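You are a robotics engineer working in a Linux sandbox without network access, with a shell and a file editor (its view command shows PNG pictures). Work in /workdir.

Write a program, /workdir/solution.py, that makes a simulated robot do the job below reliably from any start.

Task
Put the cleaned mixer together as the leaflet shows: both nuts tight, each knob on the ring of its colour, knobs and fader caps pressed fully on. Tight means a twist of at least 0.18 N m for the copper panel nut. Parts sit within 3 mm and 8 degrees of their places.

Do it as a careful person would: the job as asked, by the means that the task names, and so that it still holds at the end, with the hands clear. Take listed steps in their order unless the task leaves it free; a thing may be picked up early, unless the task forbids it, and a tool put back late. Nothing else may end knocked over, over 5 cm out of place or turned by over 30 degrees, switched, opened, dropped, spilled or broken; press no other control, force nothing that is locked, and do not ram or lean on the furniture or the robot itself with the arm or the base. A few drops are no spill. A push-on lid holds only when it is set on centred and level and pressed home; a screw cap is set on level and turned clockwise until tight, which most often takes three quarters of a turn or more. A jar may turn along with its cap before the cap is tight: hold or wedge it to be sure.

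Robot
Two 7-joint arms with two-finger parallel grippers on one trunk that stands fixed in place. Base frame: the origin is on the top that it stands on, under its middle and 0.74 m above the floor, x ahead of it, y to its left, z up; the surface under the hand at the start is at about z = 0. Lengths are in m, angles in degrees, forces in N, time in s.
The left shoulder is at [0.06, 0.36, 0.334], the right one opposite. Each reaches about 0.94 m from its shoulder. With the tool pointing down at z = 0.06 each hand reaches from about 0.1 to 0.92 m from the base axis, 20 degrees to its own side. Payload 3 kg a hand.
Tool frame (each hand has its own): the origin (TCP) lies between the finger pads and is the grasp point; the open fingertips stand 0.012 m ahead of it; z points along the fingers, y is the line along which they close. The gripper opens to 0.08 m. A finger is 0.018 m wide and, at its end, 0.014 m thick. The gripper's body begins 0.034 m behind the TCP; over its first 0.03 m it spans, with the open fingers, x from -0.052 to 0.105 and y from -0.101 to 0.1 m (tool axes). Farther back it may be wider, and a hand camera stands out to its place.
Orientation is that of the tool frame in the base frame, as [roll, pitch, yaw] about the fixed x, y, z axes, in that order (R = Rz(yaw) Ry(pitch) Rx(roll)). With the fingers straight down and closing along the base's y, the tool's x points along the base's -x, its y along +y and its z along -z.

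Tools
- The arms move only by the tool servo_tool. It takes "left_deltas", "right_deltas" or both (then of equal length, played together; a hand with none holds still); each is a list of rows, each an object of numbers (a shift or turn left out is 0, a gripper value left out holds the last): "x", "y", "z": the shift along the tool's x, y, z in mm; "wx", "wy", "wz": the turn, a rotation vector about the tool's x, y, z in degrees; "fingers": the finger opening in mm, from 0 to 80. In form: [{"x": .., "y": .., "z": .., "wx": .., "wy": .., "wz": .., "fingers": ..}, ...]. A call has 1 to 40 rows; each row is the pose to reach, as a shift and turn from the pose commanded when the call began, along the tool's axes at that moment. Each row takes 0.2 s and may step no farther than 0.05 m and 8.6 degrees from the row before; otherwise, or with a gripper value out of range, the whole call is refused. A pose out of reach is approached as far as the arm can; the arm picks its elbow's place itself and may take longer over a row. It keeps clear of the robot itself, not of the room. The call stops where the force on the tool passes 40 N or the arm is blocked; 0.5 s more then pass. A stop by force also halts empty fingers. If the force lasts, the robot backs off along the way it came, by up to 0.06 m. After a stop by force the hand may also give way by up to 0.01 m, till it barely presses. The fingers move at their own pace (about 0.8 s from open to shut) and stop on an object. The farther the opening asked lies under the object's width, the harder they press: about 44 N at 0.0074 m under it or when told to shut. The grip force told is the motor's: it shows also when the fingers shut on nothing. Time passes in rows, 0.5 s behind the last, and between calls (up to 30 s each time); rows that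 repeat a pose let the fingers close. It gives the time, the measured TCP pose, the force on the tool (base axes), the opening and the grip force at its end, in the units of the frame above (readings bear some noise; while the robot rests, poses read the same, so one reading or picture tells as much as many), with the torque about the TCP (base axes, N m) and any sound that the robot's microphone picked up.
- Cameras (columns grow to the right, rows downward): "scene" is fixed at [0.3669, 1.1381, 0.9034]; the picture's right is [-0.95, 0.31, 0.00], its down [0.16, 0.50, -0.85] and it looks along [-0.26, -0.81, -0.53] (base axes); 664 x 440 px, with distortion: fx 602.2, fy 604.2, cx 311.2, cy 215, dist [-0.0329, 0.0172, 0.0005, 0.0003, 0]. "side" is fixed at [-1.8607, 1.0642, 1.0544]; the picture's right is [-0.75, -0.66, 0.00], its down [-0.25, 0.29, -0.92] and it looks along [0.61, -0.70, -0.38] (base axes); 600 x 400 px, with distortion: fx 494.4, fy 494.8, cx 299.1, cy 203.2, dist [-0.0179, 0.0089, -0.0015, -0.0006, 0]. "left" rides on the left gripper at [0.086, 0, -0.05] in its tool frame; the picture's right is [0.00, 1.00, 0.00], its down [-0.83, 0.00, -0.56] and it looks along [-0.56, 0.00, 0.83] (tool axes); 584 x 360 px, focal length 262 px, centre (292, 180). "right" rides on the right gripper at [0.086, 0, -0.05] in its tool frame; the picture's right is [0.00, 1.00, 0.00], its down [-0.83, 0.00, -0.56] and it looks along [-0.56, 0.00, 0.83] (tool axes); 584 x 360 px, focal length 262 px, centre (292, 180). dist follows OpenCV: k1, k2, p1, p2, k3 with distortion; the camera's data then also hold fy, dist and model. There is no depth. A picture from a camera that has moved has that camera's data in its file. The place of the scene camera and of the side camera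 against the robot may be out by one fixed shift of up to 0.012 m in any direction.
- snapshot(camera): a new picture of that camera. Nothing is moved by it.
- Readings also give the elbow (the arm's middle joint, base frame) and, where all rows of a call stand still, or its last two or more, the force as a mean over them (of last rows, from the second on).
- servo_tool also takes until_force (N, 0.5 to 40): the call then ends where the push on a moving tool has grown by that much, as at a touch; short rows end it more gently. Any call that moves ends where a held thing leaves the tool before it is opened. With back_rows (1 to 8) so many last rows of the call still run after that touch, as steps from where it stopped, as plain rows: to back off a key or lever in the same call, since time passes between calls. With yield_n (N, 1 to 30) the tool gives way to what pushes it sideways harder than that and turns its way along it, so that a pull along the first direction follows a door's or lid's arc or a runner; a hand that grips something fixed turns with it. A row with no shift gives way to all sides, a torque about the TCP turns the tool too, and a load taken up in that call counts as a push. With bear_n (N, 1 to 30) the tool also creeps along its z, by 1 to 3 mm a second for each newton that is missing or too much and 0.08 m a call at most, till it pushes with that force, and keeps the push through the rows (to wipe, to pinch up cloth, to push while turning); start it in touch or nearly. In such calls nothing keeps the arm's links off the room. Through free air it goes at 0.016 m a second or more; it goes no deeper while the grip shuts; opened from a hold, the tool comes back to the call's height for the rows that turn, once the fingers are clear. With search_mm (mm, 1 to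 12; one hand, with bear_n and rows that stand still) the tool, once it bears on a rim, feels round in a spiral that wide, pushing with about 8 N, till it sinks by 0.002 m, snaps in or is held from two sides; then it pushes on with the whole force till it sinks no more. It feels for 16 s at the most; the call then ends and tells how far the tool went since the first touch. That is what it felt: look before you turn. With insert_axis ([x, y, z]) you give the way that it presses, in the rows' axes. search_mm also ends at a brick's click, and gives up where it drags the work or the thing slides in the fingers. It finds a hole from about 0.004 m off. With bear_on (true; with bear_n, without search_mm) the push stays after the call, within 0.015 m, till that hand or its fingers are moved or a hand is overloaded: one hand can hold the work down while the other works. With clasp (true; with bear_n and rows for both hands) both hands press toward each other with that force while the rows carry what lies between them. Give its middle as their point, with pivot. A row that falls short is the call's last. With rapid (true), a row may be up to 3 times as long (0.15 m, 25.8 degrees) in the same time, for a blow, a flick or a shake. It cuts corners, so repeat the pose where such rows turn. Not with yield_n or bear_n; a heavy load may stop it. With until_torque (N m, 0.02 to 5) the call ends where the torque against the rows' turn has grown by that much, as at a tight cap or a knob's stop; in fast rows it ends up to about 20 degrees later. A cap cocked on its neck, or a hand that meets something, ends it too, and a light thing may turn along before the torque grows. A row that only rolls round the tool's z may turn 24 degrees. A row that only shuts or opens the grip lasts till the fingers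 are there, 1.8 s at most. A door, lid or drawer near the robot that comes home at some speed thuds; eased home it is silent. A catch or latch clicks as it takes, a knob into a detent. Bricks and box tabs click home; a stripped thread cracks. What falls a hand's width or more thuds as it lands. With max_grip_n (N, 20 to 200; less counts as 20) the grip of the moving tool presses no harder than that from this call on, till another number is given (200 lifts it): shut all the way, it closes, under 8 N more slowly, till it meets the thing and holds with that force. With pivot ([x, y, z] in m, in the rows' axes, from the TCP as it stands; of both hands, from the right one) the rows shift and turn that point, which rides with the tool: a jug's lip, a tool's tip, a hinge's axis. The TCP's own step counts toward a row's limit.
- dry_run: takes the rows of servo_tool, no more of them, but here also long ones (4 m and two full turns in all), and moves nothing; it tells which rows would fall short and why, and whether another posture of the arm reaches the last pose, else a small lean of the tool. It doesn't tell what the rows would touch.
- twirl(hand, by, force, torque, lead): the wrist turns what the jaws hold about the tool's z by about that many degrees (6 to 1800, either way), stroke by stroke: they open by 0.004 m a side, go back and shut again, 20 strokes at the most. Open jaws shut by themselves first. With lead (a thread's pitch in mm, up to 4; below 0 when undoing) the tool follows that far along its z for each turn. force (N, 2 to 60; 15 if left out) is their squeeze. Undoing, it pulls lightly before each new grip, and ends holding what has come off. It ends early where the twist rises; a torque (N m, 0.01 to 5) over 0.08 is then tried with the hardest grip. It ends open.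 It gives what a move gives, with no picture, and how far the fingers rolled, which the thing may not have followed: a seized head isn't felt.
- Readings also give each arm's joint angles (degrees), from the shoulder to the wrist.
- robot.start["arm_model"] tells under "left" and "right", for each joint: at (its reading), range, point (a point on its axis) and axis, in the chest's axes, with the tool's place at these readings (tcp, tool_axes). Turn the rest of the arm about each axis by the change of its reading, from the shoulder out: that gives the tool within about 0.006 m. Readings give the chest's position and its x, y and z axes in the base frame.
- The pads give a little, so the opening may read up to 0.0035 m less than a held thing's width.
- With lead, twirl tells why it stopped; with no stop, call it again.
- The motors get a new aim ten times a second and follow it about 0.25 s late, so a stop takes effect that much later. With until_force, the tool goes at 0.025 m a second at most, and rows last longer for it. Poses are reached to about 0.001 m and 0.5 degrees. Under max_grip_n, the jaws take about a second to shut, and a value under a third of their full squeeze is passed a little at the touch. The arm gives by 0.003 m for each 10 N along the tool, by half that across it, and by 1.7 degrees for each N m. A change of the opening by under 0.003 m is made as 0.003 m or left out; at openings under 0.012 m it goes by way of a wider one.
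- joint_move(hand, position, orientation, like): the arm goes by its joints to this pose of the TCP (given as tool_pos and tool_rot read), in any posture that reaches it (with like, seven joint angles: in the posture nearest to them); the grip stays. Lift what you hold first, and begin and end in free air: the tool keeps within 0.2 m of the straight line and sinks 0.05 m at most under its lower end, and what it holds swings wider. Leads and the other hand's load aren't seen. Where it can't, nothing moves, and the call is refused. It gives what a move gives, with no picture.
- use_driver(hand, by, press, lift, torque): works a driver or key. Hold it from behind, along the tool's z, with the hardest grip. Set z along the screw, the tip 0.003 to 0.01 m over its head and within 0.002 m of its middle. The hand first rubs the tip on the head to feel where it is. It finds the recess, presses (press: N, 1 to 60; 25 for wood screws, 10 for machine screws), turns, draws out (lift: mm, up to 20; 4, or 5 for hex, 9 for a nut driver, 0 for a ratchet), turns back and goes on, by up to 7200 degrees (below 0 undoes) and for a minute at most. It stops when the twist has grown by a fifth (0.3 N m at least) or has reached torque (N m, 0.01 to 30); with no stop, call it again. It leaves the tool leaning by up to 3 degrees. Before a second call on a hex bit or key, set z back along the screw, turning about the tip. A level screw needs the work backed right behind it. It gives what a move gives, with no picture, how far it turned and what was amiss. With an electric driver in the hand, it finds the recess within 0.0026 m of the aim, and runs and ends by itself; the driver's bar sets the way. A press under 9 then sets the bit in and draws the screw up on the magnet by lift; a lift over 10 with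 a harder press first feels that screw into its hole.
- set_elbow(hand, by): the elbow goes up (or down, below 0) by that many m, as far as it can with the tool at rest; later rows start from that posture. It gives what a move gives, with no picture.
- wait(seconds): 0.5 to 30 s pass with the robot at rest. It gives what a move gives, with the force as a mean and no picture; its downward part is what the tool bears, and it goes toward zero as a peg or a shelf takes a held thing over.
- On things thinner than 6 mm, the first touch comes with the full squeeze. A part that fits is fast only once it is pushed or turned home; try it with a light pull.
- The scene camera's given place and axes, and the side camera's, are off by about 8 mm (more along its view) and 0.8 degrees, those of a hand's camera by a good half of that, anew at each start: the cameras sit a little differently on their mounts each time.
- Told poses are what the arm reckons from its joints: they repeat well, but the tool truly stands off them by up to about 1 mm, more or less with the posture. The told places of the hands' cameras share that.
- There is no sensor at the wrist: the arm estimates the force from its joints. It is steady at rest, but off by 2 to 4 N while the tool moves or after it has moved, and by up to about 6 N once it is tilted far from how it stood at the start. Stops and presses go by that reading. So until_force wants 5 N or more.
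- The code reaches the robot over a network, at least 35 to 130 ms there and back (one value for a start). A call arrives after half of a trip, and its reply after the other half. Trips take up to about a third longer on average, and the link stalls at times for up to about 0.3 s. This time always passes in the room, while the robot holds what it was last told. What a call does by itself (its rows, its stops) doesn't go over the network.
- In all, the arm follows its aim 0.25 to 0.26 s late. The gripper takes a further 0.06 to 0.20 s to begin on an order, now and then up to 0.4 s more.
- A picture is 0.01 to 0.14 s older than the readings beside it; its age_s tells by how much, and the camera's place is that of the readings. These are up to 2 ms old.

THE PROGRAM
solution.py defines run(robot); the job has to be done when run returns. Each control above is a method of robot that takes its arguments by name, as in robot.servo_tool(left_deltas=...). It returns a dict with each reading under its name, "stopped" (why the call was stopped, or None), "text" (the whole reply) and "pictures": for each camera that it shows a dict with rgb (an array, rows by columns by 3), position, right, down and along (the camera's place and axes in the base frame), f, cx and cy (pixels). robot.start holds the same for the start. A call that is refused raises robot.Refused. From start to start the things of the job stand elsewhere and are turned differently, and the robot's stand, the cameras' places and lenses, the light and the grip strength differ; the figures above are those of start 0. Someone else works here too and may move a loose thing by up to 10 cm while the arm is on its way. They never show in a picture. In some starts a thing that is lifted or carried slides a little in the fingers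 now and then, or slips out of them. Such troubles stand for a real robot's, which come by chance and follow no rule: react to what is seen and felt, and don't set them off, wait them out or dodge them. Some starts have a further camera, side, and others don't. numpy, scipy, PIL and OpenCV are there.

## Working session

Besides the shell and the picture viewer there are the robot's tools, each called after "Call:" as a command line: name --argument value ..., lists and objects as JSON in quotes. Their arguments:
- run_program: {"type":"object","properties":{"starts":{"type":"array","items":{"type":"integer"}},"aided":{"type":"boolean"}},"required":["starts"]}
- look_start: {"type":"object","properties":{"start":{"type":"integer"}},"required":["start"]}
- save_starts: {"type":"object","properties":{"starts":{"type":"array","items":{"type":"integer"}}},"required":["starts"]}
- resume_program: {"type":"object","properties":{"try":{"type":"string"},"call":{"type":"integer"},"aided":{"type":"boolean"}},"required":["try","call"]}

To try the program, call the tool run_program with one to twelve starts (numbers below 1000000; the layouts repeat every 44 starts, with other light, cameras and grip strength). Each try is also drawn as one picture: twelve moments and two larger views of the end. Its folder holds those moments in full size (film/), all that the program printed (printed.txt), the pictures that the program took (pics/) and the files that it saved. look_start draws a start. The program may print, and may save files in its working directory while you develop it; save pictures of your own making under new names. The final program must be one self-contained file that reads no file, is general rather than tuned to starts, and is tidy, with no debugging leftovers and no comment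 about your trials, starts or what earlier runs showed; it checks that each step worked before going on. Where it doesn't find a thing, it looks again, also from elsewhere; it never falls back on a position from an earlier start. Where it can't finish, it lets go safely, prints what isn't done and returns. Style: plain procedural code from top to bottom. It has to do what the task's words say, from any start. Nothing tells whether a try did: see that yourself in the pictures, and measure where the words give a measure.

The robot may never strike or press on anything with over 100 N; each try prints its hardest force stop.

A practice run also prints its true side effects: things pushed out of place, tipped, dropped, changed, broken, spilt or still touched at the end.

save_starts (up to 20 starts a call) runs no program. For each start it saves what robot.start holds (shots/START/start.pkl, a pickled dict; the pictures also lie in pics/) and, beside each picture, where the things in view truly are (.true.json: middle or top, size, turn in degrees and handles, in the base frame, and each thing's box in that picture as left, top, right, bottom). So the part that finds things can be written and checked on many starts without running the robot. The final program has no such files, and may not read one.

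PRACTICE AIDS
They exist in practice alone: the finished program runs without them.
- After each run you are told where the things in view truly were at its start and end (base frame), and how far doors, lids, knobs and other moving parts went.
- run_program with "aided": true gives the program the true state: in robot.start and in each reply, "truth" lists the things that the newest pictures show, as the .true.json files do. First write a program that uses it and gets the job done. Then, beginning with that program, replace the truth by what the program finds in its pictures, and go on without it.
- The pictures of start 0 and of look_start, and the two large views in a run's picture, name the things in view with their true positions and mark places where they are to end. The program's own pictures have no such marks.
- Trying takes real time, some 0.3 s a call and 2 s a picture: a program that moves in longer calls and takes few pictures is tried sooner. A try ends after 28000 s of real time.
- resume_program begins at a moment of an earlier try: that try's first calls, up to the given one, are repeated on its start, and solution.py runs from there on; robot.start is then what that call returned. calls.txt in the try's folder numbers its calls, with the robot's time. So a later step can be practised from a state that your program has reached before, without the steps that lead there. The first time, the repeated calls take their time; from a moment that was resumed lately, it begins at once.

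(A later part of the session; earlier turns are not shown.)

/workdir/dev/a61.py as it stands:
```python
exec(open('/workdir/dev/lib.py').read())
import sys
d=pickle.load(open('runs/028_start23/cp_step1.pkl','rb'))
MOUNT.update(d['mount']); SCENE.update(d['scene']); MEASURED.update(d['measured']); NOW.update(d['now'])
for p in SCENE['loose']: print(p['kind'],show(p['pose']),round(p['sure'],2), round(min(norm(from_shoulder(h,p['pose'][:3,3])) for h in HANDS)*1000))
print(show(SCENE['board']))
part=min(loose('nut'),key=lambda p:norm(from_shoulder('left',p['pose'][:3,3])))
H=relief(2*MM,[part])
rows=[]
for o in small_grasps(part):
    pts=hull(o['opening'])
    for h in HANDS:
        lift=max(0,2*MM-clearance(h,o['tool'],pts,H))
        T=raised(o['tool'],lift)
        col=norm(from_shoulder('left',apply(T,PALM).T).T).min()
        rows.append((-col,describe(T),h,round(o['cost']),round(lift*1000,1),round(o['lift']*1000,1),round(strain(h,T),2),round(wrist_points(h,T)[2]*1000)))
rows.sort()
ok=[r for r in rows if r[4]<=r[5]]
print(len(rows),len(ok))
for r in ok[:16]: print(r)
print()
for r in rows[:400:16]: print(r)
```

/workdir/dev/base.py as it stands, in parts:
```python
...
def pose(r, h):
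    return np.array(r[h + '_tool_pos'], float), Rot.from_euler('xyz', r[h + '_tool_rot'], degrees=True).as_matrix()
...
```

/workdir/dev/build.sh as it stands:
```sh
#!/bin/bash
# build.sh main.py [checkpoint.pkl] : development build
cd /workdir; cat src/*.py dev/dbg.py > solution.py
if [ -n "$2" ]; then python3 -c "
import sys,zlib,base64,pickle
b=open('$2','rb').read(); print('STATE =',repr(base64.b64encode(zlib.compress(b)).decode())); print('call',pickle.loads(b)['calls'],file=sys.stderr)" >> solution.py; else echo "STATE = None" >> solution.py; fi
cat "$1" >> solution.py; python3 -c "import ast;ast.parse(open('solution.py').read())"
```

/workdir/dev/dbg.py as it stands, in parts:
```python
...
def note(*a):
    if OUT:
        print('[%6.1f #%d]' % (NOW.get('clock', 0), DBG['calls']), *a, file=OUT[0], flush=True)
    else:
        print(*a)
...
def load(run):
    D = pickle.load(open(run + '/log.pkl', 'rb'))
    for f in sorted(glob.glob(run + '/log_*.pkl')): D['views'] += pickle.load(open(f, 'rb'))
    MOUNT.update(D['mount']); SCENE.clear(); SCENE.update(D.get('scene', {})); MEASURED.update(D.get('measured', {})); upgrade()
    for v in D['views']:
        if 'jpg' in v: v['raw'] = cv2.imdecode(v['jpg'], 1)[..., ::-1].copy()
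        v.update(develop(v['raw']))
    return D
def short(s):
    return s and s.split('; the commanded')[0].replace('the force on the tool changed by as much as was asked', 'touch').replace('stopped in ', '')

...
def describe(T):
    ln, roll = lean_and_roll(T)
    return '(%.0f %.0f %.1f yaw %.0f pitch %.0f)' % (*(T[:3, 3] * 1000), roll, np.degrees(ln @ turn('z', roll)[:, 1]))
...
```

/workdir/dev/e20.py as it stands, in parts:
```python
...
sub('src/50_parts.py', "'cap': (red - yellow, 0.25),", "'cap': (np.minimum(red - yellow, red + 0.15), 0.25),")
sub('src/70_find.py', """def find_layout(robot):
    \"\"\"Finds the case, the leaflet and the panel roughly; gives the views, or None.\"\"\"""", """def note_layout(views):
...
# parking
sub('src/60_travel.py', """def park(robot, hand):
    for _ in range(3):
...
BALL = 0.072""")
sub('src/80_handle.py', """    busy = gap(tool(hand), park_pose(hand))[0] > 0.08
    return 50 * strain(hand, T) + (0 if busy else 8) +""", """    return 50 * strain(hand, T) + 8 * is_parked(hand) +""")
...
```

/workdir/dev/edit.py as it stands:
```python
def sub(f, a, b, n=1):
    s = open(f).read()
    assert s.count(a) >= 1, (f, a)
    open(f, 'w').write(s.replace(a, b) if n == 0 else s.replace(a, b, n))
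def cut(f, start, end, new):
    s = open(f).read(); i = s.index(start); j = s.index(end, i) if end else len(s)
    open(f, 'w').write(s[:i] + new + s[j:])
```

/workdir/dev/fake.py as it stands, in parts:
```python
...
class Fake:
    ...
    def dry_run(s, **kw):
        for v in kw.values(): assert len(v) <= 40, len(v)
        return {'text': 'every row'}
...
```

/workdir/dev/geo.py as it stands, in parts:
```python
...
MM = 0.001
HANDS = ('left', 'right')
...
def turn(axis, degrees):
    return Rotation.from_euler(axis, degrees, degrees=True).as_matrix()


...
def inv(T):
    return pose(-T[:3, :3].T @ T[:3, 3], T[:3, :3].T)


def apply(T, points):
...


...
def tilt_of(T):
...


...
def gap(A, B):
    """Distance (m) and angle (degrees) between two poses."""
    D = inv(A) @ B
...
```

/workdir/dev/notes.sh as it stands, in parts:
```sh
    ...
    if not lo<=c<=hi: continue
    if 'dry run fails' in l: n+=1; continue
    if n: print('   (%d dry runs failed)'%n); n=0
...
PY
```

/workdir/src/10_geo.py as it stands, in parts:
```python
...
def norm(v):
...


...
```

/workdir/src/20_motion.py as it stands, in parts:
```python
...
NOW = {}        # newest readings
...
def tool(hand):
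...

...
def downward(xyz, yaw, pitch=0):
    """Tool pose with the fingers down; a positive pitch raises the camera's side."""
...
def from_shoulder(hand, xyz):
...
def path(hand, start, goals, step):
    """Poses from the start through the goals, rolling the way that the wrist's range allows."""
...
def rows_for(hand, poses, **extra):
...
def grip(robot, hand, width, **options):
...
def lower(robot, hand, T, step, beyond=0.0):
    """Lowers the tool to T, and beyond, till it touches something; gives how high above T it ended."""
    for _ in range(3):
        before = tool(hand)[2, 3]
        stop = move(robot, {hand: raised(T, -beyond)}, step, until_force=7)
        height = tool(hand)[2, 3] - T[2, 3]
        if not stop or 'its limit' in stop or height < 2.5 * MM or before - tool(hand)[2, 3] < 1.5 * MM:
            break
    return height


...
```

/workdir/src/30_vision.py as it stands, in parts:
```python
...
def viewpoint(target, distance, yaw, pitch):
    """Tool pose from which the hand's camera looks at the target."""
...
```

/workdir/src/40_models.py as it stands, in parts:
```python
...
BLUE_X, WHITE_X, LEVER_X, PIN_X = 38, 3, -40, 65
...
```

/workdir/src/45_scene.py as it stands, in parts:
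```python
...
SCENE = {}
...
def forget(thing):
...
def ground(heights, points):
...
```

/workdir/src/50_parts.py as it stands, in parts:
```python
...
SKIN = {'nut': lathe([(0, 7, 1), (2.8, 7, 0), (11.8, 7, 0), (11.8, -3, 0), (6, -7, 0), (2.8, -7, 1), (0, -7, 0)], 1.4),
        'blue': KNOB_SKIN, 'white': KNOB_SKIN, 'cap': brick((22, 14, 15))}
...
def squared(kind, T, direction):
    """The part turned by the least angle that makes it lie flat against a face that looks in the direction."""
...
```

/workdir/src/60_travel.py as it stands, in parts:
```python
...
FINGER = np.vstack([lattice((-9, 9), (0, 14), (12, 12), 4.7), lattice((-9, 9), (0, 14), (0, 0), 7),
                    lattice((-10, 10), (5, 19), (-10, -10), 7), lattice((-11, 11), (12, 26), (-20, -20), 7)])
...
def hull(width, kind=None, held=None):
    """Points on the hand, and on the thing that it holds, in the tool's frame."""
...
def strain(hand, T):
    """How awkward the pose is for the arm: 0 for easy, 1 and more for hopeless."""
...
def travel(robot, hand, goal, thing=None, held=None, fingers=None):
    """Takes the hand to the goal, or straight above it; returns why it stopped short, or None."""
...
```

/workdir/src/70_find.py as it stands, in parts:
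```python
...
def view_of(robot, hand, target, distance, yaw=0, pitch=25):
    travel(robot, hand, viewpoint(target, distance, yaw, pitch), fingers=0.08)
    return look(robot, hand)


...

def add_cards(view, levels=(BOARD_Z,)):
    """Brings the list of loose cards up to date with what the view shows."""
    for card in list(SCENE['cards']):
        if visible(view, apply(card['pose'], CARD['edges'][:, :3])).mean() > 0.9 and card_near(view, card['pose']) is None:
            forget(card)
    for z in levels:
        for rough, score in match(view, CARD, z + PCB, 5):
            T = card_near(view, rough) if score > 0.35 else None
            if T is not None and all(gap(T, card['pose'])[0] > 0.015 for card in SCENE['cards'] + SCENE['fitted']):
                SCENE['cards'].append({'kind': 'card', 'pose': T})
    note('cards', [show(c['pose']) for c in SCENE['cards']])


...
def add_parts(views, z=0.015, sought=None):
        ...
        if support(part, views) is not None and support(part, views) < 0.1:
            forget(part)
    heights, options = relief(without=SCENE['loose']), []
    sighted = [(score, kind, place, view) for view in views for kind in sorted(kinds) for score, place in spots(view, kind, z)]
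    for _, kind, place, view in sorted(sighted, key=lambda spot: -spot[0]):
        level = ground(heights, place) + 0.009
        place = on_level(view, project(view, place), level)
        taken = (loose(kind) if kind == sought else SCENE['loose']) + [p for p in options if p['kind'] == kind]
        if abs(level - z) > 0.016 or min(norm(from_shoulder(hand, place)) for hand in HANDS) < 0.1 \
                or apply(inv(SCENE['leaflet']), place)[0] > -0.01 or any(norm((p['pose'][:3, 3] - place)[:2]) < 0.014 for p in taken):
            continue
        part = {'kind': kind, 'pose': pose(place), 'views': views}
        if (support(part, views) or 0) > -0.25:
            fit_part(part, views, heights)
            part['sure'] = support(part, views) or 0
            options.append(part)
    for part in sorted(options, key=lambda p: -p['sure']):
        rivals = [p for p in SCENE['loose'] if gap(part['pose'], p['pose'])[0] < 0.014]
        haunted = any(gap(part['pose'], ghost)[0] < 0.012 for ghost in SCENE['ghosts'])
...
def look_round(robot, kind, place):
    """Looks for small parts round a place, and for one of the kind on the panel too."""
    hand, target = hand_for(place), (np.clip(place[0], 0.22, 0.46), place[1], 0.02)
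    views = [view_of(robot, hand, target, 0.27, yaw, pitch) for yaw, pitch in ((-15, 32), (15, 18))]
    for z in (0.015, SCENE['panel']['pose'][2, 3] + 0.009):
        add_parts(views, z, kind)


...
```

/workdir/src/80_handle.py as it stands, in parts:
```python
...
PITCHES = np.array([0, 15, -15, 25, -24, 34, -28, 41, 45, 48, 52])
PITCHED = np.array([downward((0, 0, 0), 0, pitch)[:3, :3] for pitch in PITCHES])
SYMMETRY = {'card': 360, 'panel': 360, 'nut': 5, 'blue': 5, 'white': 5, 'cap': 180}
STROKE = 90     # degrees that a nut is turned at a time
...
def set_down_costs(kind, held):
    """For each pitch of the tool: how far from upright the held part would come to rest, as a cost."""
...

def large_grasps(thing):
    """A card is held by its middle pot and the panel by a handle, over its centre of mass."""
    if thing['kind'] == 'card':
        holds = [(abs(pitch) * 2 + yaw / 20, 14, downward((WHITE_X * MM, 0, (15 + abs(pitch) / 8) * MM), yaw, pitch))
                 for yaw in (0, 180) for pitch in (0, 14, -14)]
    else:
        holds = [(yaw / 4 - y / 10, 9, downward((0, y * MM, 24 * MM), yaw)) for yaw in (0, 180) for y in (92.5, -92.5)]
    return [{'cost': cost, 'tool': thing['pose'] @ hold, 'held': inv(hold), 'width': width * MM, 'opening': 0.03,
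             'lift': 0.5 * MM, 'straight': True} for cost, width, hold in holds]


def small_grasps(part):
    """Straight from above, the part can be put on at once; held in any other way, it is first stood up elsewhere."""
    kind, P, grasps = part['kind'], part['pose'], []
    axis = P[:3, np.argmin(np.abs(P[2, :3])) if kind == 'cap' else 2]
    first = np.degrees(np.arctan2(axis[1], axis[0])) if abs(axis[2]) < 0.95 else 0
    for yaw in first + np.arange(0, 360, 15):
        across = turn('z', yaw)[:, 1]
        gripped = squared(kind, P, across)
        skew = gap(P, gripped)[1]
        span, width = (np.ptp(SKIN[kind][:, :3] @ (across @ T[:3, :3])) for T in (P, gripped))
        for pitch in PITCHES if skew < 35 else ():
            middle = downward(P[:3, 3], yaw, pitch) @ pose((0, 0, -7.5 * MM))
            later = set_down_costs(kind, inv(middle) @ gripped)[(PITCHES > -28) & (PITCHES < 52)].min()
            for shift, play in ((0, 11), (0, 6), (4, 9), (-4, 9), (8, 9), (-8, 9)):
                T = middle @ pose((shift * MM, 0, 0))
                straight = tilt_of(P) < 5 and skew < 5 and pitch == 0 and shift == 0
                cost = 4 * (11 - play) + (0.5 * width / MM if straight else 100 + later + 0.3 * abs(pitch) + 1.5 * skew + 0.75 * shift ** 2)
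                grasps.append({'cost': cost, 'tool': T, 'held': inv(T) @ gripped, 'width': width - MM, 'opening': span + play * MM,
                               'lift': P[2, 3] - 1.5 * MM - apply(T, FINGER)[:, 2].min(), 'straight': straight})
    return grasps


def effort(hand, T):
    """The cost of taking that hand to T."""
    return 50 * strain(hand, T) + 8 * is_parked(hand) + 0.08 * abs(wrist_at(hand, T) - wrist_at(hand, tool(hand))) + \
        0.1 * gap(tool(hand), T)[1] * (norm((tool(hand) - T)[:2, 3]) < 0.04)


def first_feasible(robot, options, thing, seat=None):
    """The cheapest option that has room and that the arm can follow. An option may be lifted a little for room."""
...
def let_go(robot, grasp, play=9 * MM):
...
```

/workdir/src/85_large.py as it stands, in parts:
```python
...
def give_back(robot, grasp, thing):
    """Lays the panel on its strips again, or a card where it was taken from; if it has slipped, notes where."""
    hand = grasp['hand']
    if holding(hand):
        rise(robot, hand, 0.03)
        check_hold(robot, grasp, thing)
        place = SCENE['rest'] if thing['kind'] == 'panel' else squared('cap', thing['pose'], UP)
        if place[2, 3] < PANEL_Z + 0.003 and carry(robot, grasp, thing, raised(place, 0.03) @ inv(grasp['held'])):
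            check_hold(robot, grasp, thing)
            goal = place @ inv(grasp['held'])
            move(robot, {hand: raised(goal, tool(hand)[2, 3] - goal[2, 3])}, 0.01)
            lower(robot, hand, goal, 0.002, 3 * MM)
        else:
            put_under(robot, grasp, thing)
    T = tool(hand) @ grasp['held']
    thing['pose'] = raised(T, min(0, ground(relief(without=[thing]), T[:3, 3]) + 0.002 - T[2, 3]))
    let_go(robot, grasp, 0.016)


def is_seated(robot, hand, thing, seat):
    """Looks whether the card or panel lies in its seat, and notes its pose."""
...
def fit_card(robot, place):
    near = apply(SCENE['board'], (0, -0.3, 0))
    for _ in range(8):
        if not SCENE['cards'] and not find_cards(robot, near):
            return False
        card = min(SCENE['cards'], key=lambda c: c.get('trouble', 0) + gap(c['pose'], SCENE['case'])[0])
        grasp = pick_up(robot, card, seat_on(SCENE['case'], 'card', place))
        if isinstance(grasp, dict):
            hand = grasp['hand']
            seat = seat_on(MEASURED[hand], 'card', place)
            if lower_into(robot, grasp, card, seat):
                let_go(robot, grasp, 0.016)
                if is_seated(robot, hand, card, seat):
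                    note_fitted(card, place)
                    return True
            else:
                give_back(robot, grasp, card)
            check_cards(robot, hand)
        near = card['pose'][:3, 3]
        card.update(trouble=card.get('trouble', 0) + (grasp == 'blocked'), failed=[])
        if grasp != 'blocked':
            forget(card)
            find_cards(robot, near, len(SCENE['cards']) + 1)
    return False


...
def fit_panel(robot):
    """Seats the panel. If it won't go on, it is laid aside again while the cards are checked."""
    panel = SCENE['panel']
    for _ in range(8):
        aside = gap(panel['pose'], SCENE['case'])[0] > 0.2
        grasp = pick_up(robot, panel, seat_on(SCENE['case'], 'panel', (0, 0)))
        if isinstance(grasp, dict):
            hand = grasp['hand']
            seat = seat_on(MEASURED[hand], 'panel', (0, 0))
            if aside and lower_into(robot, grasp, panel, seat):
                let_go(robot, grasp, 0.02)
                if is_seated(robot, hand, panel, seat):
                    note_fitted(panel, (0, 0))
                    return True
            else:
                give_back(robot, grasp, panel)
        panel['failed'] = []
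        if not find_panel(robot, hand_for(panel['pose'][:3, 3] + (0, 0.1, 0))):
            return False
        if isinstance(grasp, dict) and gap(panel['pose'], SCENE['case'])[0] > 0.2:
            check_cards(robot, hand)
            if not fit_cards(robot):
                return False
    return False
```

```bash
cd /workdir && cp -r src old/src_028 && cat > dev/e30.py <<'EOF'
exec(open('/workdir/dev/edit.py').read())
H='src/80_handle.py'; F='src/70_find.py'; L='src/85_large.py'; TR='src/60_travel.py'; M='src/20_motion.py'
cut(H, 'def large_grasps', 'def effort', '''def large_grasps(thing):
    """A card is held by its middle pot, or by that pot's shaft where there is little room, and the panel by a handle."""
    if thing['kind'] == 'card':
        holds = [(abs(pitch) * 2 + yaw / 20, 14, 30, downward((WHITE_X * MM, 0, (15 + abs(pitch) / 8) * MM), yaw, pitch))
                 for yaw in (0, 180) for pitch in (0, 14, -14)]
        holds += [(150 + abs(yaw) / 4, 5.5, 18, downward((WHITE_X * MM, 0, 27 * MM), yaw)) for yaw in range(-180, 180, 30)]
    else:
        holds = [(yaw / 4 - y / 10, 9, 30, downward((0, y * MM, 24 * MM), yaw)) for yaw in (0, 180) for y in (92.5, -92.5)]
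    return [{'cost': cost, 'tool': thing['pose'] @ hold, 'held': inv(hold), 'width': width * MM, 'opening': span * MM,
             'lift': 0.5 * MM, 'straight': True} for cost, width, span, hold in holds]


def highest_hold(kind, T, gripped):
    """How far the tool can be raised from T with the pads still on two opposite sides of the part."""
    held, lifts = inv(T) @ gripped, np.arange(26) * MM
    facing = SKIN[kind][:, 3:6] @ held[1, :3]
    sides = [apply(held, SKIN[kind][side * facing > 0.98, :3]) - lifts[:, None, None] * T[2, :3] for side in (-1, 1)]
    depths = [np.minimum(0.012 - p[..., 2], 0.009 - np.abs(p[..., 0])).max(1) for p in sides]
    return lifts[np.min(depths, 0) > 3.5 * MM].max(initial=-1)


def small_grasps(part):
    """Straight from above, the part can be put on at once; held in any other way, it is first stood up elsewhere.
    The last resort, close to an arm's column, is a very flat hand that takes it with the fingertips alone."""
    kind, P, grasps = part['kind'], part['pose'], []
    axis = P[:3, np.argmin(np.abs(P[2, :3])) if kind == 'cap' else 2]
    first = np.degrees(np.arctan2(axis[1], axis[0])) if abs(axis[2]) < 0.95 else 0
    for yaw in first + np.arange(0, 360, 15):
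        across = turn('z', yaw)[:, 1]
        gripped = squared(kind, P, across)
        skew = gap(P, gripped)[1]
        span, width = (np.ptp(SKIN[kind][:, :3] @ (across @ T[:3, :3])) for T in (P, gripped))
        for k, pitch in enumerate([*PITCHES, *FLAT_PITCHES] if skew < 35 else ()):
            middle = downward(P[:3, 3], yaw, pitch) @ pose((0, 0, -7.5 * MM))
            later = set_down_costs(kind, inv(middle) @ gripped)[(PITCHES > -28) & (PITCHES < 52)].min()
            for shift, play in ((0, 11), (0, 6), (4, 9), (-4, 9), (8, 9), (-8, 9)):
                T = middle @ pose((shift * MM, 0, 0))
                straight = tilt_of(P) < 5 and skew < 5 and pitch == 0 and shift == 0
                cost = 4 * (11 - play) + (0.5 * width / MM if straight else 100 + later + 0.3 * abs(pitch) + 1.5 * skew + 0.75 * shift ** 2)
                lift = P[2, 3] - 1.5 * MM - apply(T, FINGER)[:, 2].min()
                if k >= len(PITCHES):
                    cost, lift = cost + 250, highest_hold(kind, T, gripped)
                grasps.append({'cost': cost, 'tool': T, 'held': inv(T) @ gripped, 'width': width - MM, 'opening': span + play * MM,
                               'lift': lift, 'straight': straight})
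    return grasps


''')
sub(H, "SYMMETRY =", "FLAT_PITCHES = (-29, -32, 48, 50, 52, 55, 58)\nSYMMETRY =")
sub(L, "    let_go(robot, grasp, 0.016)\n\n\ndef is_seated", "    let_go(robot, grasp, grasp['opening'] - grasp['width'])\n\n\ndef is_seated")
sub(L, "let_go(robot, grasp, 0.016)", "let_go(robot, grasp, grasp['opening'] - grasp['width'])")
sub(L, "let_go(robot, grasp, 0.02)", "let_go(robot, grasp, grasp['opening'] - grasp['width'])")
sub(L, "        if grasp != 'blocked':\n            forget(card)", "        if grasp != 'blocked' or card['trouble'] > 1:\n            forget(card)")
sub(F, """    travel(robot, hand, viewpoint(target, distance, yaw, pitch), fingers=0.08)
""", """    goals = [viewpoint(target, distance, yaw, pitch + more) for more in (0, 8, 16, 24)]
    travel(robot, hand, min(goals, key=lambda T: max(strain(hand, T), 0.8)), fingers=0.08)
""")
sub(F, "def add_cards(", '''def in_work_area(place):
    """Whether a loose thing may lie there: by the work board, short of the leaflet and clear of the arms' columns."""
    return abs(apply(inv(SCENE['board']), place)[1]) < 0.5 and place[0] > 0.03 and apply(inv(SCENE['leaflet']), place)[0] < -0.01 \\
        and min(norm(from_shoulder(hand, place)) for hand in HANDS) > 0.1


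def add_cards(''')
sub(F, "if T is not None and all(gap(T, card['pose'])[0] > 0.015 for card in SCENE['cards'] + SCENE['fitted']):", "if T is not None and in_work_area(T[:3, 3]) and all(gap(T, c['pose'])[0] > 0.015 for c in SCENE['cards'] + SCENE['fitted']):")
cut(F, "        if abs(level - z) > 0.016 or", "            continue", "        if abs(level - z) > 0.016 or not in_work_area(place) or any(norm((p['pose'][:3, 3] - place)[:2]) < 0.014 for p in taken):\n")
sub(F, "(np.clip(place[0], 0.22, 0.46), place[1], 0.02)", "(np.clip(place[0], 0.22, 0.46), np.clip(place[1], -0.48, 0.48), 0.02)")
sub(M, "if not stop or 'its limit' in stop or", "if not stop or 'its limit' in stop or 'blocked' in stop or")
EOF
python3 dev/e30.py && grep -h "blocked" runs/026_start11/notes.txt runs/026_start19/notes.txt | cut -c1-260 | head -5; python3 - <<'EOF'
exec(open('/workdir/dev/lib.py').read())
import json
for s in range(20):
    out=set()
    for f in glob.glob(f'/workdir/shots/{s}/**/*.true.json',recursive=True):
        d=json.load(open(f))
        for t in (d if isinstance(d,list) else d.get('things',d)):
            if 'card' in t['name']: out.add(tuple(np.round(np.array(t['centre'][:2])*1000).astype(int).tolist()))
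    print(s,sorted(out),end='; ')
EOF
sed -i 's/^for r in ok\[:16\]: print(r)/for r in sorted([r for r in ok if r[6]<1],key=lambda r:r[3]+50*r[6])[:24]: print([round(float(x),3) if not isinstance(x,str) else x for x in r])/; /^for r in rows\[:400/d; /^for p in SCENE/d' dev/a61.py; echo; time python3 dev/a61.py
```

```text
[ 406.3 #202]   servo ['right'] 5 {} stopped: row 1 (right hand): the arm was blocked (arm near the robot's body) pos [176.  -24.6  77. ] F [-0.9, -1.1, 1.2] M [0.32, -0.05, -0.09] w 0.0347 0.0
[ 407.3 #203]   servo ['right'] 15 {'until_force': 7} stopped: row 3 (right hand): the arm was blocked (arm near the robot's body) pos [176.7 -24.6  73.3] F [-1.7, -1.6, 0.3] M [0.26, -0.15, -0.13] w 0.0347 0.2
[ 408.1 #204]   servo ['right'] 15 {'until_force': 7} stopped: row 2 (right hand): the arm was blocked (arm near the robot's body) pos [176.7 -24.7  73.3] F [-1.7, -0.4, 1.7] M [0.13, -0.04, -0.15] w 0.0347 0.0
[ 741.5 #355]   servo ['right'] 14 {'until_force': 7} stopped: row 7 (right hand): the arm was blocked (arm near the robot's body) pos [181.6 131.1  53.3] F [-0.3, 0.2, 1.6] M [-0.1, 0.3, -0.1] w 0.0311 0.0
[ 742.2 #356]   servo ['right'] 9 {'until_force': 7} stopped: row 1 (right hand): the arm was blocked (arm near the robot's body) pos [181.7 131.1  53.2] F [-0.5, -0.2, 1.5] M [-0.09, 0.3, -0.02] w 0.0311 0.0
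0 [(316, -436), (371, -255), (478, -341)]; 1 [(362, -390), (420, -170), (475, -277)]; 2 [(352, -249), (402, -408), (420, -170)]; 3 [(364, -375), (398, -258), (420, -170)]; 4 [(413, -257), (440, -173), (470, -328)]; 5 [(381, -252), (382, -165), (478, -390)]; 6 [(339, -386), (415, -188), (509, -335)]; 7 [(364, -493), (420, -270), (501, -468)]; 8 [(423, -392), (426, -234), (458, -155)]; 9 [(420, -245), (420, -170), (442, -410)]; 10 [(356, -493), (420, -345), (420, -270)]; 11 [(373, -363), (382, -203), (488, -305)]; 12 [(420, -245), (420, -170), (470, -391)]; 13 [(324, -401), (420, -170), (514, -317)]; 14 [(370, -236), (394, -370), (420, -170)]; 15 [(420, -270), (465, -496), (513, -404)]; 16 [(420, -245), (420, -170), (435, -339)]; 17 [(370, -366), (420, -245), (420, -170)]; 18 [(303, -341), (340, -421), (370, -220)]; 19 [(413, -258), (420, -170), (494, -338)]; 
(364.6 0.3 30.0 | yaw 0.1 tilt 0.0)
4320 598
[-0.094, '(158 280 22.5 yaw 0 pitch 48)', 'left', 280.0, 11.8, 14.1, 0.94, 230.0]
[-0.094, '(158 280 22.5 yaw 0 pitch 48)', 'right', 280.0, 11.8, 14.1, 0.94, 622.0]

real	0m2.440s
user	0m2.560s
sys	0m0.072s
```

```bash
cd /workdir && sed -i 's/place)\[1\]) < 0.5 and/place)[1]) < 0.52 and/' src/70_find.py && cat >> dev/a61.py <<'EOF'
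print()
for r in sorted([r for r in rows if r[6]<1 and r[3]>400 and r[2]=='left' and r[5]>-100],key=lambda r:r[4]-r[5])[:22]: print([round(float(x),3) if not isinstance(x,str) else x for x in r])
T=downward((0.156,0.274,0.0225),-30,48); p=apply(T,hull(0.035)); k=np.argmin(p[:,2]-ground(H,p)); print(p[k]*1000,hull(0.035)[k]*1000,ground(H,p[k]))
T=downward((0.150,0.274,0.0285),-60,52); p=apply(T,hull(0.035)); k=np.argmin(p[:,2]-ground(H,p)); print(p[k]*1000,hull(0.035)[k]*1000,ground(H,p[k]))
EOF
python3 dev/a61.py
```

```text
(364.6 0.3 30.0 | yaw 0.1 tilt 0.0)
4320 598
[-0.094, '(158 280 22.5 yaw 0 pitch 48)', 'left', 280.0, 11.8, 14.1, 0.94, 230.0]
[-0.094, '(158 280 22.5 yaw 0 pitch 48)', 'right', 280.0, 11.8, 14.1, 0.94, 622.0]


[-0.093, '(147 279 28.5 yaw -60 pitch 52)', 'left', 567.0, 5.9, 3.0, 0.99, 250.0]
[-0.096, '(148 277 28.5 yaw -60 pitch 52)', 'left', 531.0, 9.0, 6.0, 0.88, 252.0]
[-0.095, '(147 276 28.5 yaw -90 pitch 52)', 'left', 486.0, 9.0, 6.0, 0.92, 233.0]
[-0.094, '(148 277 28.5 yaw -75 pitch 52)', 'left', 508.0, 9.0, 6.0, 0.95, 245.0]
[-0.093, '(152 280 24.9 yaw 0 pitch 50)', 'left', 479.0, 8.4, 5.0, 0.99, 233.0]
[-0.093, '(152 280 24.9 yaw 0 pitch 50)', 'left', 499.0, 8.4, 5.0, 0.99, 233.0]
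[-0.094, '(150 275 28.6 yaw -60 pitch 50)', 'left', 510.0, 12.1, 8.0, 0.95, 246.0]
[-0.094, '(150 275 28.6 yaw -60 pitch 50)', 'left', 530.0, 12.1, 8.0, 0.95, 246.0]
[-0.094, '(147 274 28.6 yaw -90 pitch 50)', 'left', 465.0, 12.1, 8.0, 0.97, 227.0]
[-0.094, '(147 274 28.6 yaw -90 pitch 50)', 'left', 485.0, 12.1, 8.0, 0.97, 227.0]
[-0.098, '(150 275 28.5 yaw -60 pitch 52)', 'left', 511.0, 12.2, 8.0, 0.77, 254.0]
[-0.098, '(150 275 28.5 yaw -60 pitch 52)', 'left', 531.0, 12.2, 8.0, 0.77, 254.0]
[-0.096, '(147 274 28.5 yaw -90 pitch 52)', 'left', 466.0, 12.2, 8.0, 0.85, 235.0]
[-0.096, '(147 274 28.5 yaw -90 pitch 52)', 'left', 486.0, 12.2, 8.0, 0.85, 235.0]
[-0.096, '(148 274 28.5 yaw -75 pitch 52)', 'left', 488.0, 12.2, 8.0, 0.85, 247.0]
[-0.096, '(148 274 28.5 yaw -75 pitch 52)', 'left', 508.0, 12.2, 8.0, 0.85, 247.0]
[-0.097, '(152 278 27.3 yaw -15 pitch 52)', 'left', 526.0, 10.9, 6.0, 0.84, 250.0]
[-0.096, '(153 280 27.3 yaw 0 pitch 52)', 'left', 483.0, 10.9, 6.0, 0.86, 239.0]
[-0.096, '(153 280 27.3 yaw 0 pitch 52)', 'left', 503.0, 10.9, 6.0, 0.86, 239.0]
[-0.099, '(148 279 30.8 yaw -60 pitch 55)', 'left', 568.0, 8.2, 3.0, 0.71, 261.0]
[-0.097, '(147 278 30.8 yaw -75 pitch 55)', 'left', 545.0, 8.2, 3.0, 0.8, 253.0]
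[-0.097, '(147 278 30.8 yaw -90 pitch 55)', 'left', 523.0, 8.2, 3.0, 0.81, 242.0]
[162.24 290.6    7.78] [-9.  17.5 12. ] 0.012
[163.2  286.14  14.02] [-9.  17.5 12. ] 0.012
```

```bash
cd /workdir && sed -i 's/side \* facing > 0.98/side * facing > 0.8/' src/80_handle.py && sed -i '/^T=downward/d; /^for r in sorted(\[r for r in rows/d' dev/a61.py && python3 dev/a61.py | cut -c1-100 && dev/build.sh dev/empty.py runs/028_start23/cp_step1.pkl
```

```text
(364.6 0.3 30.0 | yaw 0.1 tilt 0.0)
4320 1448
[-0.094, '(158 280 22.5 yaw 0 pitch 48)', 'left', 280.0, 11.8, 14.1, 0.94, 230.0]
[-0.094, '(158 280 22.5 yaw 0 pitch 48)', 'right', 280.0, 11.8, 14.1, 0.94, 622.0]
[-0.1, '(147 274 30.8 yaw -90 pitch 55)', 'left', 467.0, 14.8, 15.0, 0.67, 246.0]
[-0.1, '(147 274 30.8 yaw -90 pitch 55)', 'right', 467.0, 14.8, 15.0, 0.67, 489.0]
[-0.096, '(147 274 28.5 yaw -90 pitch 52)', 'left', 466.0, 12.2, 15.0, 0.85, 235.0]
[-0.096, '(147 274 28.5 yaw -90 pitch 52)', 'right', 466.0, 12.2, 15.0, 0.85, 488.0]
[-0.094, '(147 274 28.6 yaw -90 pitch 50)', 'left', 465.0, 12.1, 14.0, 0.97, 227.0]
[-0.094, '(147 274 28.6 yaw -90 pitch 50)', 'right', 465.0, 12.1, 14.0, 0.97, 487.0]
[-0.101, '(148 274 30.8 yaw -75 pitch 55)', 'left', 489.0, 14.8, 15.0, 0.62, 257.0]
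[-0.1, '(147 274 30.8 yaw -90 pitch 55)', 'left', 487.0, 14.8, 15.0, 0.67, 246.0]
[-0.1, '(147 274 30.8 yaw -90 pitch 55)', 'right', 487.0, 14.8, 15.0, 0.67, 489.0]
[-0.099, '(147 276 30.8 yaw -90 pitch 55)', 'left', 487.0, 11.5, 12.0, 0.74, 244.0]
[-0.099, '(147 276 30.8 yaw -90 pitch 55)', 'right', 487.0, 11.5, 12.0, 0.74, 491.0]
[-0.098, '(147 271 28.5 yaw -90 pitch 52)', 'left', 486.0, 15.3, 17.0, 0.78, 237.0]
[-0.098, '(147 271 28.5 yaw -90 pitch 52)', 'right', 486.0, 15.3, 17.0, 0.78, 486.0]
[-0.096, '(153 280 27.3 yaw 0 pitch 52)', 'left', 483.0, 10.9, 11.0, 0.86, 239.0]
[-0.096, '(153 280 27.3 yaw 0 pitch 52)', 'right', 483.0, 10.9, 11.0, 0.86, 626.0]
[-0.095, '(148 276 28.9 yaw 105 pitch -32)', 'right', 482.0, 10.9, 13.0, 0.89, 495.0]
[-0.096, '(147 274 28.5 yaw -90 pitch 52)', 'left', 486.0, 12.2, 15.0, 0.85, 235.0]
[-0.096, '(147 274 28.5 yaw -90 pitch 52)', 'right', 486.0, 12.2, 15.0, 0.85, 488.0]
[-0.093, '(152 280 24.9 yaw 0 pitch 50)', 'left', 479.0, 8.4, 11.0, 0.99, 233.0]
[-0.093, '(152 280 24.9 yaw 0 pitch 50)', 'right', 479.0, 8.4, 11.0, 0.99, 623.0]
[-0.095, '(147 272 28.6 yaw -90 pitch 50)', 'left', 485.0, 15.1, 17.0, 0.89, 230.0]
[-0.095, '(147 272 28.6 yaw -90 pitch 50)', 'right', 485.0, 15.1, 17.0, 0.89, 484.0]

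call 203
```

Call:
resume_program --try "028_start23" --call 203 --aided true

```text
start 23: the program ran to its end; ended at 1460 s after 581 calls; force stops 0; side effects: none; picture: runs/029_start23/film.png
truly, at the start (base frame, m): channel card middle [0.37, -0.17, 0.031], turned -90.0 degrees; channel card middle [0.257, -0.249, 0.031], turned 80.0 degrees; channel card middle [0.444, -0.27, 0.031], turned -55.0 degrees; mixer panel middle [0.36, 0.26, 0.04], turned -90.0 degrees; copper panel nut middle [0.193, 0.127, 0.019], turned 96.0 degrees; copper panel nut middle [0.145, 0.28, 0.012], turned 89.0 degrees; blue knob middle [0.14, 0.1, 0.008], turned 102.0 degrees; white knob middle [0.172, 0.027, 0.021], turned 30.0 degrees; fader cap middle [0.123, -0.178, 0.008], turned 25.0 degrees; blue knob middle [0.238, 0.111, 0.021], turned -46.0 degrees; white knob middle [0.149, -0.236, 0.009], turned -25.0 degrees; fader cap middle [0.166, -0.184, 0.02], turned -154.0 degrees; blue knob middle [0.141, 0.14, 0.009], turned 63.0 degrees; white knob middle [0.217, -0.083, 0.021], turned 6.0 degrees; fader cap middle [0.128, -0.096, 0.008], turned -149.0 degrees; mixer leaflet middle [0.593, 0.097, 0.133], turned -88.0 degrees
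truly, at the end (base frame, m): channel card middle [0.365, 0.056, 0.049], turned -90.0 degrees; channel card middle [0.365, -0.054, 0.049], turned -90.0 degrees; channel card middle [0.365, 0.0, 0.049], turned -90.0 degrees; mixer panel middle [0.365, 0.001, 0.068], turned -90.0 degrees; copper panel nut middle [0.43, -0.091, 0.062], turned 26.0 degrees; copper panel nut middle [0.145, 0.28, 0.012], turned 89.0 degrees; blue knob middle [0.14, 0.1, 0.008], turned 102.0 degrees; white knob middle [0.172, 0.027, 0.021], turned 30.0 degrees; fader cap middle [0.123, -0.178, 0.008], turned 25.0 degrees; blue knob middle [0.238, 0.111, 0.021], turned -46.0 degrees; white knob middle [0.149, -0.236, 0.009], turned -25.0 degrees; fader cap middle [0.166, -0.184, 0.02], turned -154.0 degrees; blue knob middle [0.141, 0.14, 0.009], turned 63.0 degrees; white knob middle [0.217, -0.083, 0.021], turned 6.0 degrees; fader cap middle [0.128, -0.096, 0.008], turned -149.0 degrees; door lever middle [0.614, 0.761, 0.281], turned to -0.0 degrees (shut 0.0, open 40.0)
truly, parts that move: door lever turns from 0 (shut) to 40 (open) degrees: -0 at the start, -0 to -0 on the way, -0 at the end
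Not done: the nut at (66, 91) mm is not on; the blue knob at (38, -55) mm is not on; the blue knob at (38, 0) mm is not on; the blue knob at (38, 55) mm is not on; the white knob at (3, -55) mm is not on; the white knob at (3, 0) mm is not on; the white knob at (3, 55) mm is not on; the fader cap at (-40, -55) mm is not on; the fader cap at (-40, 0) mm is not on; the fader cap at (-40, 55) mm is not on
```

```bash
cd /workdir && dev/notes.sh 029_start23 203 290 150 | head -50; grep "dry run fails" runs/029_start23/notes.txt | head -24 | sed 's/hand would fall short//; s/the arm would meet the robot.s body/BODY/; s/dry run fails//' | cut -c1-190
```

```text
[ 417.6 #203] CHECKPOINT cards
[ 417.6 #203] CHECKPOINT survey
[ 417.6 #203] CHECKPOINT step1
[ 417.6 #204] grasp nut right (430 -637 20.9 yaw 1 pitch 0) move cost 207 open 35
[ 423.4 #206] agreement 0.33
[ 423.4 #206] inspect nut (428.0 -655.2 13.1 | yaw -74.0 tilt 135.5) TRUE-est [ 2. 564.2 48.9] tilt 0/135
[ 423.4 #207] grasp nut right (428 -655 20.6 yaw -19 pitch 0) move cost 210 open 35
[ 431.6 #210] gripped 0.0 for 22.6 18.4 off [-0.13 -0.45 0.05]
[ 434.5 #212] lost nut near [ 0.43 -0.66 0.01]
[ 445.1 #217] joint_move {hand: left, position: [0.36, 0.62, 0.28]} None pos [360.5 619.8 279.4] F [0.3, 1.7, 0.3] M [-0.21, 0.1, 0.15] w 0.08 q [17.2
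   (1 dry runs failed)
[ 451.1 #221] joint_move {hand: left, position: [0.36, 0.62, 0.28]} None pos [360. 619.9 279.5] F [0.6, 1.2, -0.2] M [-0.26, 0.08, 0.04] w 0.08 q [-39
   (2 dry runs failed)
[ 454.4 #224] joint_move {hand: left, position: [0.36, 0.62, 0.28]} None pos [360.3 620. 279.7] F [1.9, 1.2, -1.0] M [-0.13, 0.18, 0.08] w 0.08 q [17.
   (2 dry runs failed)
[ 457.4 #227] joint_move {hand: left, position: [0.36, 0.62, 0.28]} None pos [359.9 620.4 279.8] F [1.5, 0.7, -0.1] M [-0.07, 0.26, -0.02] w 0.08 q [-
   (1 dry runs failed)
[ 460.1 #229] joint_move {hand: left, position: [0.36, 0.62, 0.28]} None pos [360.1 620. 279.4] F [2.2, 1.3, -0.3] M [-0.25, 0.3, 0.1] w 0.08 q [17.2,
   (2 dry runs failed)
[ 462.9 #232] joint_move {hand: left, position: [0.36, 0.62, 0.28]} None pos [360. 620.2 280.2] F [0.0, 0.7, -0.2] M [-0.1, -0.08, 0.01] w 0.08 q [-39
[ 462.9 #233] grasp nut left (150 275 30.8 yaw -60 pitch 55) move cost 511 open 32
[ 471.7 #236] agreement 0.78
[ 471.7 #236] inspect nut (145.0 282.4 11.7 | yaw -90.0 tilt 90.0) TRUE-est [-0. -2.4 0.3] tilt 90/90
   (1 dry runs failed)
[ 471.7 #237] no grasp for nut (145.0 282.4 11.7 | yaw -90.0 tilt 90.0)
   (1 dry runs failed)
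[ 490.8 #242] joint_move {hand: left, position: [0.36, 0.62, 0.28]} None pos [360.3 619.8 279.5] F [0.2, -0.4, 0.0] M [0.0, 0.09, -0.09] w 0.0598 q [1
   (1 dry runs failed)
[ 493.5 #244] joint_move {hand: left, position: [0.36, 0.62, 0.28]} None pos [359.7 620.4 280.1] F [0.8, 0.0, -0.3] M [-0.12, 0.21, 0.08] w 0.0598 q [
   (2 dry runs failed)
[ 496.5 #247] joint_move {hand: left, position: [0.36, 0.62, 0.28]} None pos [360.1 620. 280.1] F [1.7, 0.7, 0.0] M [-0.1, 0.31, 0.03] w 0.0598 q [17.
   (3 dry runs failed)
[ 496.5 #250] no grasp for nut (145.0 282.4 11.7 | yaw -90.0 tilt 90.0)
[ 502.6 #251] joint_move {hand: left, position: [0.36, 0.62, 0.28]} None pos [359.9 620.3 279.9] F [1.5, 0.9, -0.5] M [-0.03, 0.3, 0.16] w 0.0598 q [-
   (1 dry runs failed)
[ 505.4 #253] joint_move {hand: left, position: [0.36, 0.62, 0.28]} None pos [360.1 620.3 279.8] F [2.8, 0.4, -1.1] M [-0.12, 0.32, 0.06] w 0.0598 q [
   (1 dry runs failed)
[ 508.0 #255] joint_move {hand: left, position: [0.36, 0.62, 0.28]} None pos [360.3 620. 279.9] F [1.4, 1.5, 0.6] M [-0.16, 0.35, 0.02] w 0.0598 q [-4
   (2 dry runs failed)
[ 511.0 #258] joint_move {hand: left, position: [0.36, 0.62, 0.28]} None pos [360.3 620.4 279.8] F [1.1, 0.6, 0.1] M [-0.1, 0.18, 0.08] w 0.0598 q [17
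   (3 dry runs failed)
[ 511.0 #261] no grasp for nut (145.0 282.4 11.7 | yaw -90.0 tilt 90.0)
[ 511.0 #262] grasp nut right (161 -515 17.2 yaw 2 pitch 52) move cost 224 open 35
[ 518.2 #264] agreement 0.22
[ 518.2 #264] inspect nut False TRUE-est [274.8 424.7 49.4] tilt 0/101
[ 518.2 #264] lost nut near [ 0.16 -0.52 0.01]
[ 525.9 #268] found white (148.8 -236.1 9.0 | yaw 1.0 tilt 0.0) 0.41
[ 537.0 #271] joint_move {hand: left, position: [0.36, 0.62, 0.28]} None pos [360.2 620.1 280. ] F [1.4, 0.8, 0.5] M [0.0, 0.24, -0.11] w 0.0598 q [-3
   (1 dry runs failed)
[ 539.6 #273] joint_move {hand: left, position: [0.36, 0.62, 0.28]} None pos [360.1 619.9 279.8] F [1.3, 0.8, -0.3] M [-0.16, 0.15, 0.01] w 0.0598 q [
[ 445.1 #218]    right ['(157.7 279.9 22.5 | yaw -179.7 tilt 132.0)'] right : row 26, 27, 28, 29 (row 26: BODY; short by 0.022 m and 0.0 degrees; no clear posture reach
[ 451.1 #222]    left ['(157.7 279.9 22.5 | yaw -179.7 tilt 132.0)'] left : row 28, 29, 30, 31 (row 28: BODY; short by 0.02 m and 0.0 degrees; no clear posture reaches
[ 451.1 #223]    left ['(146.8 273.7 30.8 | yaw 90.3 tilt 125.0)'] left : row 29, 30, 31, 32 (row 29: BODY; short by 0.027 m and 0.0 degrees; no clear posture reache
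[ 454.4 #225]    right ['(146.8 273.7 30.8 | yaw 90.3 tilt 125.0)'] right : row 18, 19, 20, 21, 22, 23, 24, 25, 26 (row 18: joint 2, 7 at its end (1 is at the shoulder); short by 0.041 m and
[ 454.4 #226]    right ['(147.8 276.0 28.9 | yaw -74.7 tilt 148.0)'] right : row 19, 20, 21, 22 (row 19: BODY; short by 0.016 m and 0.0 degrees; no clear posture reach
[ 457.4 #228]    left ['(148.4 273.9 30.8 | yaw 105.3 tilt 125.0)'] left : row 30, 31, 32, 33 (row 30: BODY; short by 0.014 m and 0.0 degrees; no clear posture reache
[ 460.1 #230]    right ['(148.7 272.8 28.9 | yaw -74.7 tilt 148.0)'] right : row 19, 20, 21, 22 (row 19: BODY; short by 0.012 m and 0.0 degrees; no clear posture reach
[ 460.1 #231]    right ['(148.7 276.4 28.9 | yaw -59.7 tilt 148.0)'] right : row 19, 20, 21, 22 (row 19: the arm would meet the other arm; short by 0.019 m and 0.0 degrees; no clear posture 
[ 471.7 #237]    left ['(148.1 277.1 30.8 | yaw 120.0 tilt 125.0)'] left : row 3, 4, 5 (row 3: BODY; short by 0.029 m and 0.0 degrees; no clear posture reaches the la
[ 471.7 #238]    left ['(145.0 276.3 30.8 | yaw 90.0 tilt 125.0)'] left : row 19, 20, 21, 22 (row 19: BODY; short by 0.025 m and 0.0 degrees; no clear posture reache
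[ 490.8 #243]    right ['(145.0 276.3 30.8 | yaw 90.0 tilt 125.0)'] right : row 18, 19, 20, 21, 22, 23, 24, 25, 26 (row 18: joint 2, 7 at its end (1 is at the shoulder); short by 0.041 m and
[ 493.5 #245]    left ['(146.6 276.5 30.8 | yaw 105.0 tilt 125.0)'] left : row 30, 31, 32, 33 (row 30: BODY; short by 0.017 m and 0.0 degrees; no clear posture reache
[ 493.5 #246]    left ['(148.1 277.1 30.8 | yaw 120.0 tilt 125.0)'] left : row 30, 31, 32, 33 (row 30: BODY; short by 0.006 m and 0.0 degrees; no clear posture reache
[ 496.5 #248]    right ['(146.9 275.3 28.9 | yaw -75.0 tilt 148.0)'] right : row 19, 20, 21, 22 (row 19: BODY; short by 0.016 m and 0.0 degrees; no clear posture reach
[ 496.5 #249]    right ['(147.0 279.0 28.9 | yaw -60.0 tilt 148.0)'] right : row 19, 20, 21, 22 (row 19: the arm would meet the other arm; short by 0.02 m and 0.0 degrees; no clear posture r
[ 496.5 #250]    right ['(148.7 276.0 28.9 | yaw -60.0 tilt 148.0)'] right : row 19, 20, 21, 22 (row 19: the arm would meet the other arm; short by 0.019 m and 0.0 degrees; no clear posture 
[ 502.6 #252]    left ['(145.0 276.3 30.8 | yaw 90.0 tilt 125.0)'] left : row 29, 30, 31, 32 (row 29: BODY; short by 0.026 m and 0.0 degrees; no clear posture reache
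[ 505.4 #254]    right ['(145.0 276.3 30.8 | yaw 90.0 tilt 125.0)'] right : row 18, 19, 20, 21, 22, 23, 24, 25, 26 (row 18: joint 2, 7 at its end (1 is at the shoulder); short by 0.041 m and
[ 508.0 #256]    left ['(146.6 276.5 30.8 | yaw 105.0 tilt 125.0)'] left : row 30, 31, 32, 33 (row 30: BODY; short by 0.016 m and 0.0 degrees; no clear posture reache
[ 508.0 #257]    left ['(148.1 277.1 30.8 | yaw 120.0 tilt 125.0)'] left : row 30, 31, 32, 33 (row 30: BODY; short by 0.004 m and 0.0 degrees; no clear posture reache
[ 511.0 #259]    right ['(146.9 275.3 28.9 | yaw -75.0 tilt 148.0)'] right : row 19, 20, 21, 22 (row 19: BODY; short by 0.016 m and 0.0 degrees; no clear posture reach
[ 511.0 #260]    right ['(147.0 279.0 28.9 | yaw -60.0 tilt 148.0)'] right : row 19, 20, 21, 22 (row 19: the arm would meet the other arm; short by 0.02 m and 0.0 degrees; no clear posture r
[ 511.0 #261]    right ['(148.7 276.0 28.9 | yaw -60.0 tilt 148.0)'] right : row 19, 20, 21, 22 (row 19: the arm would meet the other arm; short by 0.019 m and 0.0 degrees; no clear posture 
[ 537.0 #272]    left ['(145.0 276.3 30.8 | yaw 90.0 tilt 125.0)'] left : row 29, 30, 31, 32 (row 29: BODY; short by 0.026 m and 0.0 degrees; no clear posture reache
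```

```bash
cd /workdir && cat > dev/m_reach2.py <<'EOF'
import re
def assemble(robot):
    hand = 'left'
    base = np.array([0.06, 0.36, 0.030])
    for ang in (-43, -15, -70):
        u = turn('z', ang)[:, 0]
        stop = travel(robot, hand, downward(base + u * 0.17 + (0, 0, 0.06), ang, 55), fingers=0.06)
        note('at', hand, ang, short(stop), describe(tool(hand)), NOW[hand + '_joint angles'])
        for pitch in (50, 55, 60):
            for w in (60, 30, 0):
                out = []
                for dyaw in (-30, -15, 0, 15, 30):
                    rs = np.arange(146, 89, -2)
                    poses = path(hand, tool(hand), [downward(base + u * 0.15, ang + dyaw, pitch)], 0.045)[-8:] + [downward(base + u * r * MM, ang + dyaw, pitch) for r in rs]
                    n = len(poses) - len(rs)
                    try:
                        t = robot.dry_run(**{hand + '_deltas': rows_for(hand, poses, fingers=w)})['text']
                    except robot.Refused:
                        out.append('%d:ref' % dyaw); continue
                    m = re.search(r'fall short: rows? (\d+)', t)
                    if m:
                        k = int(m[1]) - 1 - n
                        why = re.search(r'\(row \d+: ([^;]*)', t)[1]
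                        out.append('%d:%s%s' % (dyaw, rs[k] + 2 if k >= 0 else 'early', 'B' if 'body' in why else '[' + why[:14] + ']'))
                    else: out.append('%d:ok' % dyaw)
                note('  ', hand, 'ang', ang, 'pitch', pitch, 'w', w, ' '.join(out))
        if ang == -43:
            grip(robot, hand, 0.025)
            for dyaw in (-30, -15, 0):
                rs = np.arange(146, 89, -2)
                poses = path(hand, tool(hand), [downward(base + u * 0.15, ang + dyaw, 55)], 0.045)[-8:] + [downward(base + u * r * MM, ang + dyaw, 55) for r in rs]
                t = robot.dry_run(**{hand + '_deltas': rows_for(hand, poses)})['text']
                m = re.search(r'fall short: rows? (\d+)', t)
                note('  really ang 25 mm open', dyaw, m and rs[int(m[1]) - 1 - (len(poses) - len(rs))] + 2)
    return []
def withdraw(robot): pass
EOF
dev/build.sh dev/m_reach2.py runs/028_start23/cp_step1.pkl
```

```text
call 203
```

Call:
resume_program --try "028_start23" --call 203 --aided true

```text
start 23: the program ran to its end; ended at 462 s after 146 calls; force stops 0; side effects: none; picture: runs/030_start23/film.png
truly, at the start (base frame, m): channel card middle [0.37, -0.17, 0.031], turned -90.0 degrees; channel card middle [0.257, -0.249, 0.031], turned 80.0 degrees; channel card middle [0.444, -0.27, 0.031], turned -55.0 degrees; mixer panel middle [0.36, 0.26, 0.04], turned -90.0 degrees; copper panel nut middle [0.193, 0.127, 0.019], turned 96.0 degrees; copper panel nut middle [0.145, 0.28, 0.012], turned 89.0 degrees; blue knob middle [0.14, 0.1, 0.008], turned 102.0 degrees; white knob middle [0.172, 0.027, 0.021], turned 30.0 degrees; fader cap middle [0.123, -0.178, 0.008], turned 25.0 degrees; blue knob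 middle [0.238, 0.111, 0.021], turned -46.0 degrees; white knob middle [0.149, -0.236, 0.009], turned -25.0 degrees; fader cap middle [0.166, -0.184, 0.02], turned -154.0 degrees; blue knob middle [0.141, 0.14, 0.009], turned 63.0 degrees; white knob middle [0.217, -0.083, 0.021], turned 6.0 degrees; fader cap middle [0.128, -0.096, 0.008], turned -149.0 degrees; mixer leaflet middle [0.593, 0.097, 0.133], turned -88.0 degrees
truly, at the end (base frame, m): channel card middle [0.365, -0.054, 0.049], turned -90.0 degrees; mixer panel middle [0.365, 0.001, 0.068], turned -90.0 degrees; copper panel nut middle [0.43, -0.091, 0.062], turned 26.0 degrees; copper panel nut middle [0.145, 0.28, 0.012], turned 89.0 degrees; blue knob middle [0.14, 0.1, 0.008], turned 102.0 degrees; white knob middle [0.172, 0.027, 0.021], turned 30.0 degrees; fader cap middle [0.123, -0.178, 0.008], turned 25.0 degrees; white knob middle [0.149, -0.236, 0.009], turned -25.0 degrees; fader cap middle [0.166, -0.184, 0.02], turned -154.0 degrees; blue knob middle [0.141, 0.14, 0.009], turned 63.0 degrees; white knob middle [0.217, -0.083, 0.021], turned 6.0 degrees; fader cap middle [0.128, -0.096, 0.008], turned -149.0 degrees; brown job board middle [0.315, 0.0, 0.012], turned -90.0 degrees; mixer case middle [0.365, 0.0, 0.037], turned -90.0 degrees; work shorts middle [0.178, -0.82, 0.003], its own corners (two of the hem, then the upper outer ends) [[-0.06, -0.503, 0.006], [-0.06, -1.137, 0.006], [0.42, -1.018, 0.007], [0.419, -0.625, 0.011]], the middle of its top edge [0.42, -0.82, 0.002], 100% lying open
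truly, parts that move: door lever turns from 0 (shut) to 40 (open) degrees: -0 at the start, -0 to -0 on the way, -0 at the end
The mixer is put together.
```

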